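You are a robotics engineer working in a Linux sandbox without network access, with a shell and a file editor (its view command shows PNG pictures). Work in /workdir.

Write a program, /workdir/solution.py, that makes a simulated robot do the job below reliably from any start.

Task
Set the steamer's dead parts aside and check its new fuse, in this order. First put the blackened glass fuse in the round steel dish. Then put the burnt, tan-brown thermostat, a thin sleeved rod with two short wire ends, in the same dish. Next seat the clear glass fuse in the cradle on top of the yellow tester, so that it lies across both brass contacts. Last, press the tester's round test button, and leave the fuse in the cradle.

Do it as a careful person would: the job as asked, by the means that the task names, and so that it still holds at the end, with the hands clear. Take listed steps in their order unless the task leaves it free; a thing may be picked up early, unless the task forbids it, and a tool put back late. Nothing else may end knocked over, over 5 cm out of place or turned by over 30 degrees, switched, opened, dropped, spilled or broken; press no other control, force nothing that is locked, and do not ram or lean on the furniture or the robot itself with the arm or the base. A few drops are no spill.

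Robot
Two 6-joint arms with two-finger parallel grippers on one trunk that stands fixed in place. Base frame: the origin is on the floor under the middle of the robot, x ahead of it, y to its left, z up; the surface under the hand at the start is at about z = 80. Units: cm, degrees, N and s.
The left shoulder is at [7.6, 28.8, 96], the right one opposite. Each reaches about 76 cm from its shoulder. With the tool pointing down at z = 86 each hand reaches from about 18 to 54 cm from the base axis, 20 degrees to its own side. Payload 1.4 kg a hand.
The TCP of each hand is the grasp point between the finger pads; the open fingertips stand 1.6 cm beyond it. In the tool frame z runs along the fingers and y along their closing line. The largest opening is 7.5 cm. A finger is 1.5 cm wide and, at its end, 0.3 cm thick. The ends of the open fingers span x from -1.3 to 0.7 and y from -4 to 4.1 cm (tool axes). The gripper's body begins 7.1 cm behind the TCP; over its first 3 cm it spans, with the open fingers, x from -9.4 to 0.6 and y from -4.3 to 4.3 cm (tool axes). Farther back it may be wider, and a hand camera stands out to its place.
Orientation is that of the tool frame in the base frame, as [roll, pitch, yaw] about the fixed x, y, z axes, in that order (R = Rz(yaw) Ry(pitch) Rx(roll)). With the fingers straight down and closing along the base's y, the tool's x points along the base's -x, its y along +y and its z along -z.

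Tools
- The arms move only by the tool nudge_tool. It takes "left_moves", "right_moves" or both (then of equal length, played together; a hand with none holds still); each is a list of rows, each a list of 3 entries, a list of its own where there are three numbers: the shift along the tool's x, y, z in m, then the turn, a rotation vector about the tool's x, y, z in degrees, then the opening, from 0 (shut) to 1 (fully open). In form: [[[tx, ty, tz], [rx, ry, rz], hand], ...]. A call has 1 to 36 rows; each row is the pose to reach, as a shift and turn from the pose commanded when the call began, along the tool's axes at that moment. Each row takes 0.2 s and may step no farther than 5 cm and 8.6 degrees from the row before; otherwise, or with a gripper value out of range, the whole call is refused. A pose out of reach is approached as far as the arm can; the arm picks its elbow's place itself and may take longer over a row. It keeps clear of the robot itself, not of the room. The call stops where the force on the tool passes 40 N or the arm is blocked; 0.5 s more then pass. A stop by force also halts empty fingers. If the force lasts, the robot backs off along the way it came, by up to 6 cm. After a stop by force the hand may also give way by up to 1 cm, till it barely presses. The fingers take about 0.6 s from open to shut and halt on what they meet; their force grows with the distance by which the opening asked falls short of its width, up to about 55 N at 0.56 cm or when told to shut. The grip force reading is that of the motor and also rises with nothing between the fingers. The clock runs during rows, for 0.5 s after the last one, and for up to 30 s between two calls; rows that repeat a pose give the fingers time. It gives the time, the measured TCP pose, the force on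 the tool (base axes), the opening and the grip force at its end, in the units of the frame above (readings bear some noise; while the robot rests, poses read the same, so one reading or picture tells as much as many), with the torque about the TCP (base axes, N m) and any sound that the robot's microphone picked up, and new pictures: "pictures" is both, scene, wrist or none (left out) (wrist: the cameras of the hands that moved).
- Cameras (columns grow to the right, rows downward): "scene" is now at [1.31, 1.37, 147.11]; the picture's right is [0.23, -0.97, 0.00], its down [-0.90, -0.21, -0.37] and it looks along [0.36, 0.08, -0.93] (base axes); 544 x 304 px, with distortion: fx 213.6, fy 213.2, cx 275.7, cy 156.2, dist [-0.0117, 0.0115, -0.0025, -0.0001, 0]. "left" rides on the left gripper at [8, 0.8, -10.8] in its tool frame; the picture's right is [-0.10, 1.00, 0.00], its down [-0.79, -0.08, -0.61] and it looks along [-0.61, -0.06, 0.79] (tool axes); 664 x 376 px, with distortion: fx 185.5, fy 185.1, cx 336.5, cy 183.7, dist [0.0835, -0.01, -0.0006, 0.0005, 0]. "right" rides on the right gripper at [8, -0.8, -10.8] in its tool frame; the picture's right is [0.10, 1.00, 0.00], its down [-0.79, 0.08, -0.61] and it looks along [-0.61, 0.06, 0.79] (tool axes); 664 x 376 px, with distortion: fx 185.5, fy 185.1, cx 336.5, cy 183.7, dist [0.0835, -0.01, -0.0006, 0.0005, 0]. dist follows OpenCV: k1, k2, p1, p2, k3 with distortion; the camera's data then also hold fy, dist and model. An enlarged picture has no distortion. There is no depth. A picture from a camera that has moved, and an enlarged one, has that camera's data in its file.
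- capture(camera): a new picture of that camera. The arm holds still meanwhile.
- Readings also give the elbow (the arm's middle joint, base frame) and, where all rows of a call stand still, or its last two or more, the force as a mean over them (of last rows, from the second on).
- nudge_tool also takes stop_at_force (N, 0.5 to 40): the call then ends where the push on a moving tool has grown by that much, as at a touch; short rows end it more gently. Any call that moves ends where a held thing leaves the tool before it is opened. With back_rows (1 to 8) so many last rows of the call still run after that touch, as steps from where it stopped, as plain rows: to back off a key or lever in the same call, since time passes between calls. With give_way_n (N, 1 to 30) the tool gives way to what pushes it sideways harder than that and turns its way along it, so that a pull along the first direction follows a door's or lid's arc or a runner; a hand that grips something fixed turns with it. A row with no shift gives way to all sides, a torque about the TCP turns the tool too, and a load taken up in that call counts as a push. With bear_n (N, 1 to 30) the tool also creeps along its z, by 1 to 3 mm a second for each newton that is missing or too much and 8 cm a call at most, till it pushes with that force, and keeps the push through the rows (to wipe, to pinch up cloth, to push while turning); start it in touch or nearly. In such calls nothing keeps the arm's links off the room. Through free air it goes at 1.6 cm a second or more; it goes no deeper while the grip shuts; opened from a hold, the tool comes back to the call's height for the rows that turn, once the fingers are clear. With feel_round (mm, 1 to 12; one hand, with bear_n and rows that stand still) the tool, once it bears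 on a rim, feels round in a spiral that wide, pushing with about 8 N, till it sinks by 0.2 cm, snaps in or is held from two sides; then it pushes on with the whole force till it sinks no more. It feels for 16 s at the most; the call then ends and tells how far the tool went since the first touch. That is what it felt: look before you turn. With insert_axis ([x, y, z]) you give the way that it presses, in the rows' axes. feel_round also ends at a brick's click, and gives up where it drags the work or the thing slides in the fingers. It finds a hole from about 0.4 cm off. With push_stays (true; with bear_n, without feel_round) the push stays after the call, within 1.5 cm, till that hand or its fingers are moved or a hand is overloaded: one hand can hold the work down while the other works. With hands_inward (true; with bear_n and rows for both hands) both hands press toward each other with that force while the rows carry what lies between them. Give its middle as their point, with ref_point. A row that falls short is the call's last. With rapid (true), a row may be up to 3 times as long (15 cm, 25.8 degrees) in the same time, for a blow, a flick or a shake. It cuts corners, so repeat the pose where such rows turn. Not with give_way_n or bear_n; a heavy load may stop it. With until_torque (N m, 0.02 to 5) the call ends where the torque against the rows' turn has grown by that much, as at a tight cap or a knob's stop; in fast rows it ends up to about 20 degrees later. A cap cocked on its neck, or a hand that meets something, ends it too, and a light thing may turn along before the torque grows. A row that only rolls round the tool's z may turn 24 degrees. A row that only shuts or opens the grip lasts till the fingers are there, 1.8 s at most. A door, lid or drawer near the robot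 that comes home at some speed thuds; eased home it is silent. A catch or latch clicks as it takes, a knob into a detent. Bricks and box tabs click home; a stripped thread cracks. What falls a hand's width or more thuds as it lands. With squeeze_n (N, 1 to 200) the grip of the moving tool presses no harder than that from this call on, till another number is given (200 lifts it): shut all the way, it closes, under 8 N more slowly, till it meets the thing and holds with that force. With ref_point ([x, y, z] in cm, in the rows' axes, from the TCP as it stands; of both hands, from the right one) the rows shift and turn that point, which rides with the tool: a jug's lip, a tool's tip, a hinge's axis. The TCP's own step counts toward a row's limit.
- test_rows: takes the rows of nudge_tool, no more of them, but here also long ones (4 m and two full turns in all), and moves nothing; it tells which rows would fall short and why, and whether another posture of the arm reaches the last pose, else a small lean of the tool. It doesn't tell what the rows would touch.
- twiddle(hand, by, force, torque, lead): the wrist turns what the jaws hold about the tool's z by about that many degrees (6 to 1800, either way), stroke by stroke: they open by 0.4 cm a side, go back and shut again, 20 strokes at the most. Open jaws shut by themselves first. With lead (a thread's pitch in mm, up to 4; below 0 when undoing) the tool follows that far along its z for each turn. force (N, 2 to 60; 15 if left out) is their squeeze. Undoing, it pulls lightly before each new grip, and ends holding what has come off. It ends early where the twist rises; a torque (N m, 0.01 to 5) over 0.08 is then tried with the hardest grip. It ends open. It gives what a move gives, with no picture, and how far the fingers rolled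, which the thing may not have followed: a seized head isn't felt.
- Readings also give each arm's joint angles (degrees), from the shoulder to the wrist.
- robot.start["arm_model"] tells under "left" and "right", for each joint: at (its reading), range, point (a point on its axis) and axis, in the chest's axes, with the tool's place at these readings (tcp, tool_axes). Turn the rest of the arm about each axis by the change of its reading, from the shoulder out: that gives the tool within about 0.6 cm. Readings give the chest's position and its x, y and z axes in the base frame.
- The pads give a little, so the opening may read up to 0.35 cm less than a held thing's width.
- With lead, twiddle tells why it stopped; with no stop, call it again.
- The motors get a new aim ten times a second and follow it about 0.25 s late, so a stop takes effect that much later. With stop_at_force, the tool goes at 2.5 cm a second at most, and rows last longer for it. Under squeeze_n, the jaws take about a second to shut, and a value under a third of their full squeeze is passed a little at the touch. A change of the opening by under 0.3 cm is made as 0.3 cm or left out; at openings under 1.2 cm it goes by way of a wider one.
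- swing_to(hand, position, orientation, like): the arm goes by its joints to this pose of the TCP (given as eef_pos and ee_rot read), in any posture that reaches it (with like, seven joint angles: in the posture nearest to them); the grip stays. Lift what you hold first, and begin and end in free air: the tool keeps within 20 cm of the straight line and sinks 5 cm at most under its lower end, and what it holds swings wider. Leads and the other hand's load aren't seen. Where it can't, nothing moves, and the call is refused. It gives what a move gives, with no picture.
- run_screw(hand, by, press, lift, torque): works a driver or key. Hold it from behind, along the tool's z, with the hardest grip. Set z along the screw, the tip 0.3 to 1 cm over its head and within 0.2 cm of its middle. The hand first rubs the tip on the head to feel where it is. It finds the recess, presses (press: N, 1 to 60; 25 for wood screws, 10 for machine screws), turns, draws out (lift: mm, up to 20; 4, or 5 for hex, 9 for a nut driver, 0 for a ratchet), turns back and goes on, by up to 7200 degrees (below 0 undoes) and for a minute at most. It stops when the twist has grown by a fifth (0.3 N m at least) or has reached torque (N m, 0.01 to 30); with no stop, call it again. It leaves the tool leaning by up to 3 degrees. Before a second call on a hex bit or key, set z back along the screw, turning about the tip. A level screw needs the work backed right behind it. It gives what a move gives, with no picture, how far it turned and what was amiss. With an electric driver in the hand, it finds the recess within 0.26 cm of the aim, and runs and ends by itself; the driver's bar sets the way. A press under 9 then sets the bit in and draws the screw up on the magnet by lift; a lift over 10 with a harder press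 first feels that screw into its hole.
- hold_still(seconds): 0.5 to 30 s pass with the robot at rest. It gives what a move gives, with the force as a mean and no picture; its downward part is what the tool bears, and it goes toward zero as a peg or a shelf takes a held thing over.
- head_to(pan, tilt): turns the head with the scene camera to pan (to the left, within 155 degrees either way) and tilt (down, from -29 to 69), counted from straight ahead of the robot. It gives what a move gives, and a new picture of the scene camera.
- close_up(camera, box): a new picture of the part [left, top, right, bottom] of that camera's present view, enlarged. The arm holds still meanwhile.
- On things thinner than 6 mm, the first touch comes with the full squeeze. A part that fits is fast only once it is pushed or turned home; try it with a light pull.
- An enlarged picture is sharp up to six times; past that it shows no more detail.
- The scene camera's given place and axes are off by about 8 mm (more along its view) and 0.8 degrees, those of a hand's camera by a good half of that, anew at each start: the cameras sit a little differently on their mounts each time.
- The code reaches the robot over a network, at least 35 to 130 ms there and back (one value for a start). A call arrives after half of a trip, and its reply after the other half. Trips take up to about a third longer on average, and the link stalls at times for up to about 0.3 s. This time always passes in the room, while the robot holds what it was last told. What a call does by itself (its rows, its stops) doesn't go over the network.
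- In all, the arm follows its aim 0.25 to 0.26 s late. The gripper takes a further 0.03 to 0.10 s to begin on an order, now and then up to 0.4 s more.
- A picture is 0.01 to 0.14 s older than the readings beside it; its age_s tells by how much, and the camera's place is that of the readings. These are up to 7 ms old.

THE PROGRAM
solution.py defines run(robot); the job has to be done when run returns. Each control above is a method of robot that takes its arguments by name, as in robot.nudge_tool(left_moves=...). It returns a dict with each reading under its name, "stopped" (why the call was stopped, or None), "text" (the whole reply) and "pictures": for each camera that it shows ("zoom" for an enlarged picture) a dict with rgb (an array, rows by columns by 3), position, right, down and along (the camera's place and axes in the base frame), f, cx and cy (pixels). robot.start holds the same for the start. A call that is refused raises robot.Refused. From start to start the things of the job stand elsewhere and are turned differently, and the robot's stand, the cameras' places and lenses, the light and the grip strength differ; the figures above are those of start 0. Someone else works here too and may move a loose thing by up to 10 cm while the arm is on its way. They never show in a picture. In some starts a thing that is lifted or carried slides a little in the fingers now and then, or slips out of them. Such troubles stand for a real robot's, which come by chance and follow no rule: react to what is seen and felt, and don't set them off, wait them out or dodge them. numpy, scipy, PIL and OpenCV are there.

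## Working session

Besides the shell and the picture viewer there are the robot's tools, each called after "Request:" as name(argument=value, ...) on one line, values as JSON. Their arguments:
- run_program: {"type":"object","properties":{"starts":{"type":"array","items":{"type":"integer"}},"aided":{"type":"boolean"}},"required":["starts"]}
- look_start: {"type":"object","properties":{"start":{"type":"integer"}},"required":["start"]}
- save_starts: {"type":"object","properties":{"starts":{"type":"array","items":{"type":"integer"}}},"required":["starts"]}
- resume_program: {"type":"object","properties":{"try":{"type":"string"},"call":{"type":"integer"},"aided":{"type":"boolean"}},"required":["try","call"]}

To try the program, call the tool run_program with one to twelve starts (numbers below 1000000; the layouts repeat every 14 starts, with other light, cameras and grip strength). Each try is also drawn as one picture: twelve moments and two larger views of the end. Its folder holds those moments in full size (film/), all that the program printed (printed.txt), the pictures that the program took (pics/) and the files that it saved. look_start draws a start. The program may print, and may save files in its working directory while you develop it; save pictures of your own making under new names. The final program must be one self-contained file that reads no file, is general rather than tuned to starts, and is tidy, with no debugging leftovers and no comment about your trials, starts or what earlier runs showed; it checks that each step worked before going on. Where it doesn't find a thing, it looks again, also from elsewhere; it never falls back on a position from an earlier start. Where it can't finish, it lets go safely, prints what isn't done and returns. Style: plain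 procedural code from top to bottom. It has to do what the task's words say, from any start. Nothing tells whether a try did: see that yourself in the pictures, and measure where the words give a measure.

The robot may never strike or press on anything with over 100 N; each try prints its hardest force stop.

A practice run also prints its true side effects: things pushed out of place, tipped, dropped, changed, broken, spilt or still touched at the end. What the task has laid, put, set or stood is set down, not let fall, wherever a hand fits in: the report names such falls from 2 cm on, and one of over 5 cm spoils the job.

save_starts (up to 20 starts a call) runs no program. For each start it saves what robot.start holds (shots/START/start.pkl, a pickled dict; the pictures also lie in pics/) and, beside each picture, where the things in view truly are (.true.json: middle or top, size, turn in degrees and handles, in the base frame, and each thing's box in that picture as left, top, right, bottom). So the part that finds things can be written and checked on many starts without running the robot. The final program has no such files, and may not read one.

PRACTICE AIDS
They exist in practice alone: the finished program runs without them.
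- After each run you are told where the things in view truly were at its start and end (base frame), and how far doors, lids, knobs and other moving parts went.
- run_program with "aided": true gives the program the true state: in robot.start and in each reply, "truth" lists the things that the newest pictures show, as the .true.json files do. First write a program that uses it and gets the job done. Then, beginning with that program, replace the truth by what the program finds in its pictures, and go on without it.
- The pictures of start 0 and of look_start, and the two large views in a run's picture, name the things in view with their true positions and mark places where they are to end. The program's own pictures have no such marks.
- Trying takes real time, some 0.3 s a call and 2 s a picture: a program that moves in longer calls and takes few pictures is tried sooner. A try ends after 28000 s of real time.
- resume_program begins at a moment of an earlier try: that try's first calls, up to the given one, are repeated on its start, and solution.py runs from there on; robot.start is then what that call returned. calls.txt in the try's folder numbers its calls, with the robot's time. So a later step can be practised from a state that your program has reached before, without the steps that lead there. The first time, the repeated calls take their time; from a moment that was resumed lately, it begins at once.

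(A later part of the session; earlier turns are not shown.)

Request:
run_program(starts=[1002,1017,1032,1047,1062,1077,1092,1107,1122,1137])

```text
start 1002: the program ran to its end; ended at 302 s after 301 calls; force stops 0; side effects: none; picture: runs/014_start1002/film.png
truly, at the start (base frame, cm): blackened fuse middle [44.3, -9.3, 80.3], turned 33.0 degrees; steel parts dish middle [44.5, -27.6, 82.1], turned 93.0 degrees; burnt thermostat middle [36.9, -7.0, 80.4], turned -90.0 degrees; glass fuse middle [36.9, 13.5, 80.3], turned -10.0 degrees; fuse cradle top [49.5, 5.0, 83.2], turned -90.0 degrees; fuse test button middle [43.4, 5.0, 83.1], slid to -0.0 (shut 0.0, open 0.2); fuse tester middle [47.0, 5.0, 81.8], turned -90.0 degrees; steamer power switch middle [64.2, 13.1, 88.4], turned to -25.0 degrees (shut -25.0, open 25.0); heat knob middle [64.6, 7.6, 88.9], turned to 35.0 degrees (shut -35.0, open 35.0); insulating tape middle [75.0, 43.5, 81.4], turned 50.0 degrees; steamer cord middle [64.4, 59.1, 80.7]; facial steamer middle [74.5, 9.2, 87.5], turned -90.0 degrees; insulating tape middle [80.5, 29.5, 81.4], turned -70.0 degrees; foam mat middle [82.1, 24.7, 80.2], turned -86.0 degrees
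truly, at the end (base frame, cm): blackened fuse middle [43.6, -26.1, 81.7], turned 4.0 degrees; steel parts dish middle [44.5, -27.6, 82.1], turned 93.0 degrees; burnt thermostat middle [43.1, -29.3, 81.8], turned -86.0 degrees; glass fuse middle [49.6, 4.9, 83.5], turned -90.0 degrees; fuse cradle top [49.5, 5.0, 83.2], turned -90.0 degrees; fuse test button middle [43.4, 5.0, 83.1], slid to -0.0 (shut 0.0, open 0.2); pliers middle [65.9, -41.8, 80.8], turned -15.0 degrees; steamer cord middle [64.4, 59.1, 80.7]; insulating tape middle [75.0, 43.5, 81.4], turned 50.0 degrees; insulation offcut middle [69.5, -29.5, 80.2], turned 110.0 degrees; insulating tape middle [76.5, -51.0, 80.9], turned -20.0 degrees
truly, parts that move: fuse test button slides from 0 (shut) to 2 (open) mm: -0 at the start, -0 to 1.5 on the way, -0 at the end; steamer power switch turns from -25 (shut) to 25 (open) degrees: -25 at the start, -25 to -25 on the way, -25 at the end; heat knob turns from -35 (shut) to 35 (open) degrees: 35 at the start, 35 to 35 on the way, 35 at the end; steam nozzle turns from 0 (shut) to 90 (open) degrees: -0 at the start, -0 to -0 on the way, -0 at the end
Done: both dead parts are in the dish, and the new fuse tested good and lies in the cradle.

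start 1017: the program ran to its end; ended at 278 s after 317 calls; force stops 0; side effects: none; picture: runs/014_start1017/film.png
truly, at the start (base frame, cm): blackened fuse middle [43.3, -11.6, 80.3], turned -117.0 degrees; steel parts dish middle [45.0, -30.0, 82.1], turned 23.0 degrees; burnt thermostat middle [36.9, -12.0, 80.4], turned -90.0 degrees; glass fuse middle [45.6, 23.1, 80.3], turned 36.0 degrees; fuse cradle top [49.5, 0.0, 83.2], turned -90.0 degrees; fuse test button middle [43.4, 0.0, 83.1], slid to -0.0 (shut 0.0, open 0.2); fuse tester middle [47.0, 0.0, 81.8], turned -90.0 degrees; heat knob middle [64.5, 2.6, 88.9], turned to 35.0 degrees (shut -35.0, open 35.0)
truly, at the end (base frame, cm): blackened fuse middle [44.6, -28.5, 81.7], turned -180.0 degrees; steel parts dish middle [45.0, -30.0, 82.1], turned 23.0 degrees; burnt thermostat middle [43.6, -31.5, 81.8], turned -89.0 degrees; glass fuse middle [49.7, -0.2, 83.5], turned -90.0 degrees; fuse cradle top [49.5, 0.0, 83.2], turned -90.0 degrees; fuse test button middle [43.4, 0.0, 83.1], slid to -0.0 (shut 0.0, open 0.2); pliers middle [65.9, -46.8, 80.8], turned -15.0 degrees; steamer cord middle [64.3, 54.1, 80.7]; insulating tape middle [75.0, 38.5, 81.4], turned 50.0 degrees; steam nozzle middle [74.5, -20.0, 87.0], turned to -0.0 degrees (shut 0.0, open 90.0); insulating tape middle [76.5, -56.0, 80.9], turned -20.0 degrees
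truly, parts that move: fuse test button slides from 0 (shut) to 2 (open) mm: -0 at the start, -0 to 1.5 on the way, -0 at the end; heat knob turns from -35 (shut) to 35 (open) degrees: 35 at the start, 35 to 35 on the way, 35 at the end; steam nozzle turns from 0 (shut) to 90 (open) degrees: -0 at the start, -0 to -0 on the way, -0 at the end; steamer power switch turns from -25 (shut) to 25 (open) degrees: -25 at the start, -25 to -25 on the way, -25 at the end
Done: both dead parts are in the dish, and the new fuse tested good and lies in the cradle.

start 1032: the program ran to its end; ended at 255 s after 270 calls; force stops 0; side effects: none; picture: runs/014_start1032/film.png
truly, at the start (base frame, cm): blackened fuse middle [42.2, 4.8, 80.3], turned -167.0 degrees; steel parts dish middle [45.9, -28.8, 82.1], turned 89.0 degrees; burnt thermostat middle [41.9, -2.0, 80.4], turned -90.0 degrees; fuse cradle top [54.5, 10.0, 83.2], turned -90.0 degrees; fuse test button middle [48.4, 10.0, 83.1], slid to -0.0 (shut 0.0, open 0.2); pliers middle [70.9, -36.8, 80.8], turned -15.0 degrees; fuse tester middle [52.0, 10.0, 81.8], turned -90.0 degrees; steamer power switch middle [69.2, 18.1, 88.4], turned to -25.0 degrees (shut -25.0, open 25.0); steam nozzle middle [79.5, -10.0, 87.0], turned to -0.0 degrees (shut 0.0, open 90.0)
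truly, at the end (base frame, cm): blackened fuse middle [44.9, -27.3, 81.7], turned 180.0 degrees; steel parts dish middle [45.9, -28.8, 82.1], turned 90.0 degrees; burnt thermostat middle [44.2, -30.5, 81.8], turned -90.0 degrees; glass fuse middle [54.6, 9.9, 83.5], turned 90.0 degrees; fuse cradle top [54.5, 10.0, 83.2], turned -90.0 degrees; fuse test button middle [48.4, 10.0, 83.1], slid to -0.0 (shut 0.0, open 0.2); pliers middle [70.9, -36.8, 80.8], turned -15.0 degrees; insulating tape middle [80.0, 48.5, 81.4], turned 50.0 degrees; heat knob middle [69.5, 12.6, 88.9], turned to 35.0 degrees (shut -35.0, open 35.0); insulating tape middle [81.5, -46.0, 80.9], turned -20.0 degrees; steamer cord middle [69.3, 64.1, 80.7]
truly, parts that move: fuse test button slides from 0 (shut) to 2 (open) mm: -0 at the start, -0 to 1.5 on the way, -0 at the end; steamer power switch turns from -25 (shut) to 25 (open) degrees: -25 at the start, -25 to -25 on the way, -25 at the end; steam nozzle turns from 0 (shut) to 90 (open) degrees: -0 at the start, -0 to -0 on the way, -0 at the end; heat knob turns from -35 (shut) to 35 (open) degrees: 35 at the start, 35 to 35 on the way, 35 at the end
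Done: both dead parts are in the dish, and the new fuse tested good and lies in the cradle.

start 1047: the program ran to its end; ended at 267 s after 300 calls; force stops 0; side effects: none; picture: runs/014_start1047/film.png
truly, at the start (base frame, cm): blackened fuse middle [39.8, -4.3, 80.3], turned 94.0 degrees; steel parts dish middle [41.0, -20.8, 82.1], turned 126.0 degrees; burnt thermostat middle [31.9, -7.0, 80.4], turned -90.0 degrees; glass fuse middle [42.2, 22.1, 80.3], turned 83.0 degrees; fuse cradle top [44.5, 5.0, 83.2], turned -90.0 degrees; fuse test button middle [38.4, 5.0, 83.1], slid to -0.0 (shut 0.0, open 0.2); insulation offcut middle [60.0, -25.0, 80.2], turned 30.0 degrees; steamer power switch middle [59.2, 13.1, 88.4], turned to -25.0 degrees (shut -25.0, open 25.0); insulation offcut middle [64.5, -29.5, 80.2], turned 110.0 degrees; fuse tester middle [42.0, 5.0, 81.8], turned -90.0 degrees; heat knob middle [59.5, 7.6, 88.9], turned to 35.0 degrees (shut -35.0, open 35.0); steam nozzle middle [69.5, -15.0, 87.0], turned to -0.0 degrees (shut 0.0, open 90.0); insulating tape middle [70.0, 43.5, 81.4], turned 50.0 degrees; facial steamer middle [69.5, 9.3, 87.5], turned -90.0 degrees; steamer cord middle [59.3, 59.1, 80.7]; insulating tape middle [75.5, 29.5, 81.4], turned -70.0 degrees
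truly, at the end (base frame, cm): blackened fuse middle [40.1, -19.7, 81.7], turned 15.0 degrees; steel parts dish middle [41.0, -20.8, 82.1], turned 126.0 degrees; glass fuse middle [44.3, 4.9, 83.5], turned 90.0 degrees; fuse cradle top [44.5, 5.0, 83.2], turned -90.0 degrees; fuse test button middle [38.4, 5.0, 83.1], slid to -0.0 (shut 0.0, open 0.2); pliers middle [60.9, -41.8, 80.8], turned -15.0 degrees; insulating tape middle [70.0, 43.5, 81.4], turned 50.0 degrees; steamer cord middle [59.3, 59.1, 80.7]; insulating tape middle [71.5, -51.0, 80.9], turned -20.0 degrees; insulation offcut middle [64.5, -29.5, 80.2], turned 110.0 degrees; steamer power switch middle [59.2, 13.1, 88.4], turned to -25.0 degrees (shut -25.0, open 25.0); insulating tape middle [75.5, 29.5, 81.4], turned -70.0 degrees; steam nozzle middle [69.5, -15.0, 87.0], turned to -0.0 degrees (shut 0.0, open 90.0)
truly, parts that move: fuse test button slides from 0 (shut) to 2 (open) mm: -0 at the start, -0 to 1.5 on the way, -0 at the end; steamer power switch turns from -25 (shut) to 25 (open) degrees: -25 at the start, -25 to -25 on the way, -25 at the end; heat knob turns from -35 (shut) to 35 (open) degrees: 35 at the start, 35 to 35 on the way, 35 at the end; steam nozzle turns from 0 (shut) to 90 (open) degrees: -0 at the start, -0 to -0 on the way, -0 at the end
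Done: both dead parts are in the dish, and the new fuse tested good and lies in the cradle.

start 1062: the program ran to its end; ended at 252 s after 261 calls; force stops 0; side effects: none; picture: runs/014_start1062/film.png
truly, at the start (base frame, cm): blackened fuse middle [53.5, -10.2, 80.3], turned -78.0 degrees; steel parts dish middle [45.0, -28.2, 82.1], turned -9.0 degrees; burnt thermostat middle [36.9, -12.0, 80.4], turned -90.0 degrees; glass fuse middle [43.1, 27.0, 80.3], turned 92.0 degrees; fuse cradle top [49.5, 0.0, 83.2], turned -90.0 degrees; fuse test button middle [43.4, 0.0, 83.1], slid to -0.0 (shut 0.0, open 0.2); fuse tester middle [47.0, 0.0, 81.8], turned -90.0 degrees; heat knob middle [64.5, 2.6, 88.9], turned to 35.0 degrees (shut -35.0, open 35.0)
truly, at the end (base frame, cm): blackened fuse middle [44.4, -26.8, 81.7], turned -177.0 degrees; steel parts dish middle [45.0, -28.2, 82.1], turned -9.0 degrees; burnt thermostat middle [43.8, -29.9, 81.8], turned -88.0 degrees; glass fuse middle [49.7, -0.1, 83.5], turned 90.0 degrees; fuse cradle top [49.5, 0.0, 83.2], turned -90.0 degrees; fuse test button middle [43.4, 0.0, 83.1], slid to -0.0 (shut 0.0, open 0.2); pliers middle [65.9, -46.8, 80.8], turned -15.0 degrees; steamer cord middle [64.3, 54.1, 80.7]; insulating tape middle [75.0, 38.5, 81.4], turned 50.0 degrees; steam nozzle middle [74.5, -20.0, 87.0], turned to -0.0 degrees (shut 0.0, open 90.0); insulating tape middle [76.5, -56.0, 80.9], turned -20.0 degrees
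truly, parts that move: fuse test button slides from 0 (shut) to 2 (open) mm: -0 at the start, -0 to 1.5 on the way, -0 at the end; heat knob turns from -35 (shut) to 35 (open) degrees: 35 at the start, 35 to 35 on the way, 35 at the end; steam nozzle turns from 0 (shut) to 90 (open) degrees: -0 at the start, -0 to -0 on the way, -0 at the end; steamer power switch turns from -25 (shut) to 25 (open) degrees: -25 at the start, -25 to -25 on the way, -25 at the end
Done: both dead parts are in the dish, and the new fuse tested good and lies in the cradle.

start 1077: the program ran to its end; ended at 261 s after 254 calls; force stops 0; side effects: none; picture: runs/014_start1077/film.png
truly, at the start (base frame, cm): blackened fuse middle [42.5, -16.8, 80.3], turned -116.0 degrees; steel parts dish middle [44.3, -29.4, 82.1], turned 5.0 degrees; burnt thermostat middle [41.9, -12.0, 80.4], turned -90.0 degrees; glass fuse middle [47.9, 16.4, 80.3], turned 3.0 degrees; fuse cradle top [54.5, 0.0, 83.2], turned -90.0 degrees; fuse test button middle [48.4, 0.0, 83.1], slid to -0.0 (shut 0.0, open 0.2); fuse tester middle [52.0, 0.0, 81.8], turned -90.0 degrees
truly, at the end (base frame, cm): blackened fuse middle [44.0, -28.1, 81.7], turned 180.0 degrees; steel parts dish middle [44.3, -29.4, 82.1], turned 5.0 degrees; burnt thermostat middle [42.8, -31.0, 81.8], turned -91.0 degrees; glass fuse middle [54.6, -0.4, 83.5], turned -90.0 degrees; fuse cradle top [54.5, -0.1, 83.2], turned -90.0 degrees; fuse test button middle [48.4, -0.1, 83.1], slid to -0.0 (shut 0.0, open 0.2); steamer cord middle [69.3, 54.1, 80.7]; pliers middle [70.9, -46.8, 80.8], turned -15.0 degrees; insulating tape middle [80.0, 38.5, 81.4], turned 50.0 degrees
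truly, parts that move: fuse test button slides from 0 (shut) to 2 (open) mm: -0 at the start, -0 to 1.5 on the way, -0 at the end; steam nozzle turns from 0 (shut) to 90 (open) degrees: -0 at the start, -0 to -0 on the way, -0 at the end; heat knob turns from -35 (shut) to 35 (open) degrees: 35 at the start, 35 to 35 on the way, 35 at the end; steamer power switch turns from -25 (shut) to 25 (open) degrees: -25 at the start, -25 to -25 on the way, -25 at the end
Done: both dead parts are in the dish, and the new fuse tested good and lies in the cradle.

start 1092: the program ran to its end; ended at 249 s after 271 calls; force stops 0; side effects: none; picture: runs/014_start1092/film.png
truly, at the start (base frame, cm): blackened fuse middle [43.9, 0.8, 80.3], turned 142.0 degrees; steel parts dish middle [33.9, -15.9, 82.1], turned 12.0 degrees; burnt thermostat middle [31.9, -2.0, 80.4], turned -90.0 degrees; glass fuse middle [44.5, 21.4, 80.3], turned 3.0 degrees; fuse cradle top [44.5, 10.0, 83.2], turned -90.0 degrees; fuse test button middle [38.4, 10.0, 83.1], slid to -0.0 (shut 0.0, open 0.2); pliers middle [60.9, -36.8, 80.8], turned -15.0 degrees; insulation offcut middle [60.0, -20.0, 80.2], turned 30.0 degrees; fuse tester middle [42.0, 10.0, 81.8], turned -90.0 degrees; steamer power switch middle [59.2, 18.1, 88.4], turned to -25.0 degrees (shut -25.0, open 25.0); heat knob middle [59.5, 12.6, 88.9], turned to 35.0 degrees (shut -35.0, open 35.0); steam nozzle middle [69.5, -10.0, 87.0], turned to -0.0 degrees (shut 0.0, open 90.0); insulating tape middle [71.5, -46.0, 80.9], turned -20.0 degrees; red wire middle [69.6, 19.0, 88.4]; facial steamer middle [69.5, 14.3, 87.5], turned -90.0 degrees
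truly, at the end (base frame, cm): blackened fuse middle [35.8, -14.9, 81.7], turned 122.0 degrees; steel parts dish middle [33.9, -15.9, 82.1], turned 13.0 degrees; burnt thermostat middle [33.5, -18.0, 81.8], turned -64.0 degrees; glass fuse middle [44.2, 10.0, 83.5], turned -90.0 degrees; fuse cradle top [44.5, 10.0, 83.2], turned -90.0 degrees; fuse test button middle [38.4, 10.0, 83.1], slid to -0.0 (shut 0.0, open 0.2); pliers middle [60.9, -36.8, 80.8], turned -15.0 degrees; insulating tape middle [71.5, -46.0, 80.9], turned -20.0 degrees; steamer power switch middle [59.2, 18.1, 88.4], turned to -25.0 degrees (shut -25.0, open 25.0); insulating tape middle [70.0, 48.5, 81.4], turned 50.0 degrees; red wire middle [69.6, 19.0, 88.4]; heat knob middle [59.5, 12.6, 88.9], turned to 35.0 degrees (shut -35.0, open 35.0); insulating tape middle [75.5, 34.5, 81.4], turned -70.0 degrees; steamer cord middle [59.3, 64.1, 80.7]
truly, parts that move: fuse test button slides from 0 (shut) to 2 (open) mm: -0 at the start, -0 to 1.5 on the way, -0 at the end; steamer power switch turns from -25 (shut) to 25 (open) degrees: -25 at the start, -25 to -25 on the way, -25 at the end; heat knob turns from -35 (shut) to 35 (open) degrees: 35 at the start, 35 to 35 on the way, 35 at the end; steam nozzle turns from 0 (shut) to 90 (open) degrees: -0 at the start, -0 to -0 on the way, -0 at the end
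Done: both dead parts are in the dish, and the new fuse tested good and lies in the cradle.

start 1107: the program ran to its end; ended at 244 s after 267 calls; force stops 0; side effects: none; picture: runs/014_start1107/film.png
truly, at the start (base frame, cm): blackened fuse middle [40.0, -12.5, 80.3], turned 137.0 degrees; steel parts dish middle [48.5, -27.5, 82.1], turned -101.0 degrees; burnt thermostat middle [31.9, -7.0, 80.4], turned -90.0 degrees; glass fuse middle [31.7, 15.1, 80.3], turned 78.0 degrees; fuse cradle top [44.5, 5.0, 83.2], turned -90.0 degrees; fuse test button middle [38.4, 5.0, 83.1], slid to -0.0 (shut 0.0, open 0.2); fuse tester middle [42.0, 5.0, 81.8], turned -90.0 degrees; heat knob middle [59.6, 7.6, 88.9], turned to 35.0 degrees (shut -35.0, open 35.0); red wire middle [69.6, 14.0, 88.4]; insulating tape middle [70.0, 43.5, 81.4], turned 50.0 degrees; facial steamer middle [69.5, 9.2, 87.5], turned -90.0 degrees; steamer cord middle [59.4, 59.1, 80.7]; insulating tape middle [75.5, 29.5, 81.4], turned -70.0 degrees; foam mat middle [77.1, 24.7, 80.2], turned -86.0 degrees; steam nozzle middle [69.5, -15.0, 87.0], turned to -0.0 degrees (shut 0.0, open 90.0); insulation offcut middle [64.5, -29.5, 80.2], turned 110.0 degrees
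truly, at the end (base frame, cm): steel parts dish middle [48.5, -27.5, 82.1], turned -101.0 degrees; burnt thermostat middle [47.3, -29.2, 81.8], turned -87.0 degrees; glass fuse middle [44.5, 5.0, 83.5], turned 90.0 degrees; fuse cradle top [44.5, 5.1, 83.2], turned -90.0 degrees; fuse test button middle [38.4, 5.1, 83.1], slid to -0.0 (shut 0.0, open 0.2); pliers middle [60.9, -41.8, 80.8], turned -15.0 degrees; insulating tape middle [70.0, 43.5, 81.4], turned 50.0 degrees; steamer cord middle [59.4, 59.1, 80.7]; insulating tape middle [71.5, -51.0, 80.9], turned -20.0 degrees; insulation offcut middle [64.5, -29.5, 80.2], turned 110.0 degrees; insulating tape middle [75.5, 29.5, 81.4], turned -70.0 degrees
truly, parts that move: fuse test button slides from 0 (shut) to 2 (open) mm: -0 at the start, -0 to 1.5 on the way, -0 at the end; heat knob turns from -35 (shut) to 35 (open) degrees: 35 at the start, 35 to 35 on the way, 35 at the end; steam nozzle turns from 0 (shut) to 90 (open) degrees: -0 at the start, -0 to -0 on the way, -0 at the end; steamer power switch turns from -25 (shut) to 25 (open) degrees: -25 at the start, -25 to -25 on the way, -25 at the end
Done: both dead parts are in the dish, and the new fuse tested good and lies in the cradle.

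start 1122: the program ran to its end; ended at 251 s after 281 calls; force stops 0; side effects: none; picture: runs/014_start1122/film.png
truly, at the start (base frame, cm): blackened fuse middle [53.7, -13.5, 80.3], turned -148.0 degrees; steel parts dish middle [39.7, -25.0, 82.1], turned 166.0 degrees; burnt thermostat middle [36.9, -12.0, 80.4], turned -90.0 degrees; fuse cradle top [49.5, 0.0, 83.2], turned -90.0 degrees; fuse test button middle [43.4, 0.0, 83.1], slid to -0.0 (shut 0.0, open 0.2); fuse tester middle [47.0, 0.0, 81.8], turned -90.0 degrees
truly, at the end (base frame, cm): blackened fuse middle [41.9, -31.8, 81.7], turned 174.0 degrees; steel parts dish middle [42.5, -33.4, 82.1], turned 165.0 degrees; burnt thermostat middle [41.0, -34.8, 81.8], turned -96.0 degrees; glass fuse middle [49.7, -0.2, 83.5], turned -90.0 degrees; fuse cradle top [49.5, 0.0, 83.2], turned -90.0 degrees; fuse test button middle [43.4, 0.0, 83.1], slid to -0.0 (shut 0.0, open 0.2); steamer cord middle [64.3, 54.1, 80.7]; pliers middle [65.9, -46.8, 80.8], turned -15.0 degrees; insulating tape middle [75.0, 38.5, 81.4], turned 50.0 degrees; steam nozzle middle [74.5, -20.0, 87.0], turned to -0.0 degrees (shut 0.0, open 90.0); insulating tape middle [76.5, -56.0, 80.9], turned -20.0 degrees
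truly, parts that move: fuse test button slides from 0 (shut) to 2 (open) mm: -0 at the start, -0 to 1.5 on the way, -0 at the end; steam nozzle turns from 0 (shut) to 90 (open) degrees: -0 at the start, -0 to -0 on the way, -0 at the end; heat knob turns from -35 (shut) to 35 (open) degrees: 35 at the start, 35 to 35 on the way, 35 at the end; steamer power switch turns from -25 (shut) to 25 (open) degrees: -25 at the start, -25 to -25 on the way, -25 at the end
Done: both dead parts are in the dish, and the new fuse tested good and lies in the cradle.

start 1137: the program ran to its end; ended at 235 s after 257 calls; force stops 0; side effects: none; picture: runs/014_start1137/film.png
truly, at the start (base frame, cm): blackened fuse middle [53.6, -14.8, 80.3], turned 16.0 degrees; steel parts dish middle [44.2, -37.4, 82.1], turned 84.0 degrees; burnt thermostat middle [36.9, -12.0, 80.4], turned -90.0 degrees; glass fuse middle [42.0, 22.1, 80.3], turned 107.0 degrees; fuse cradle top [49.5, 0.0, 83.2], turned -90.0 degrees; fuse test button middle [43.4, 0.0, 83.1], slid to -0.0 (shut 0.0, open 0.2); fuse tester middle [47.0, 0.0, 81.8], turned -90.0 degrees
truly, at the end (base frame, cm): blackened fuse middle [44.4, -35.9, 81.7], turned -11.0 degrees; steel parts dish middle [44.2, -37.4, 82.1], turned 84.0 degrees; burnt thermostat middle [42.6, -38.7, 81.8], turned -101.0 degrees; glass fuse middle [49.7, -0.2, 83.5], turned 90.0 degrees; fuse cradle top [49.5, 0.0, 83.2], turned -90.0 degrees; fuse test button middle [43.4, 0.0, 83.1], slid to -0.0 (shut 0.0, open 0.2); pliers middle [65.9, -46.8, 80.8], turned -15.0 degrees; steamer cord middle [64.3, 54.1, 80.7]; steam nozzle middle [74.5, -20.0, 87.0], turned to -0.0 degrees (shut 0.0, open 90.0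); insulating tape middle [76.5, -56.0, 80.9], turned -20.0 degrees; insulating tape middle [75.0, 38.5, 81.4], turned 50.0 degrees
truly, parts that move: fuse test button slides from 0 (shut) to 2 (open) mm: -0 at the start, -0 to 1.5 on the way, -0 at the end; steam nozzle turns from 0 (shut) to 90 (open) degrees: -0 at the start, -0 to -0 on the way, -0 at the end; heat knob turns from -35 (shut) to 35 (open) degrees: 35 at the start, 35 to 35 on the way, 35 at the end; steamer power switch turns from -25 (shut) to 25 (open) degrees: -25 at the start, -25 to -25 on the way, -25 at the end
Done: both dead parts are in the dish, and the new fuse tested good and lies in the cradle.
```

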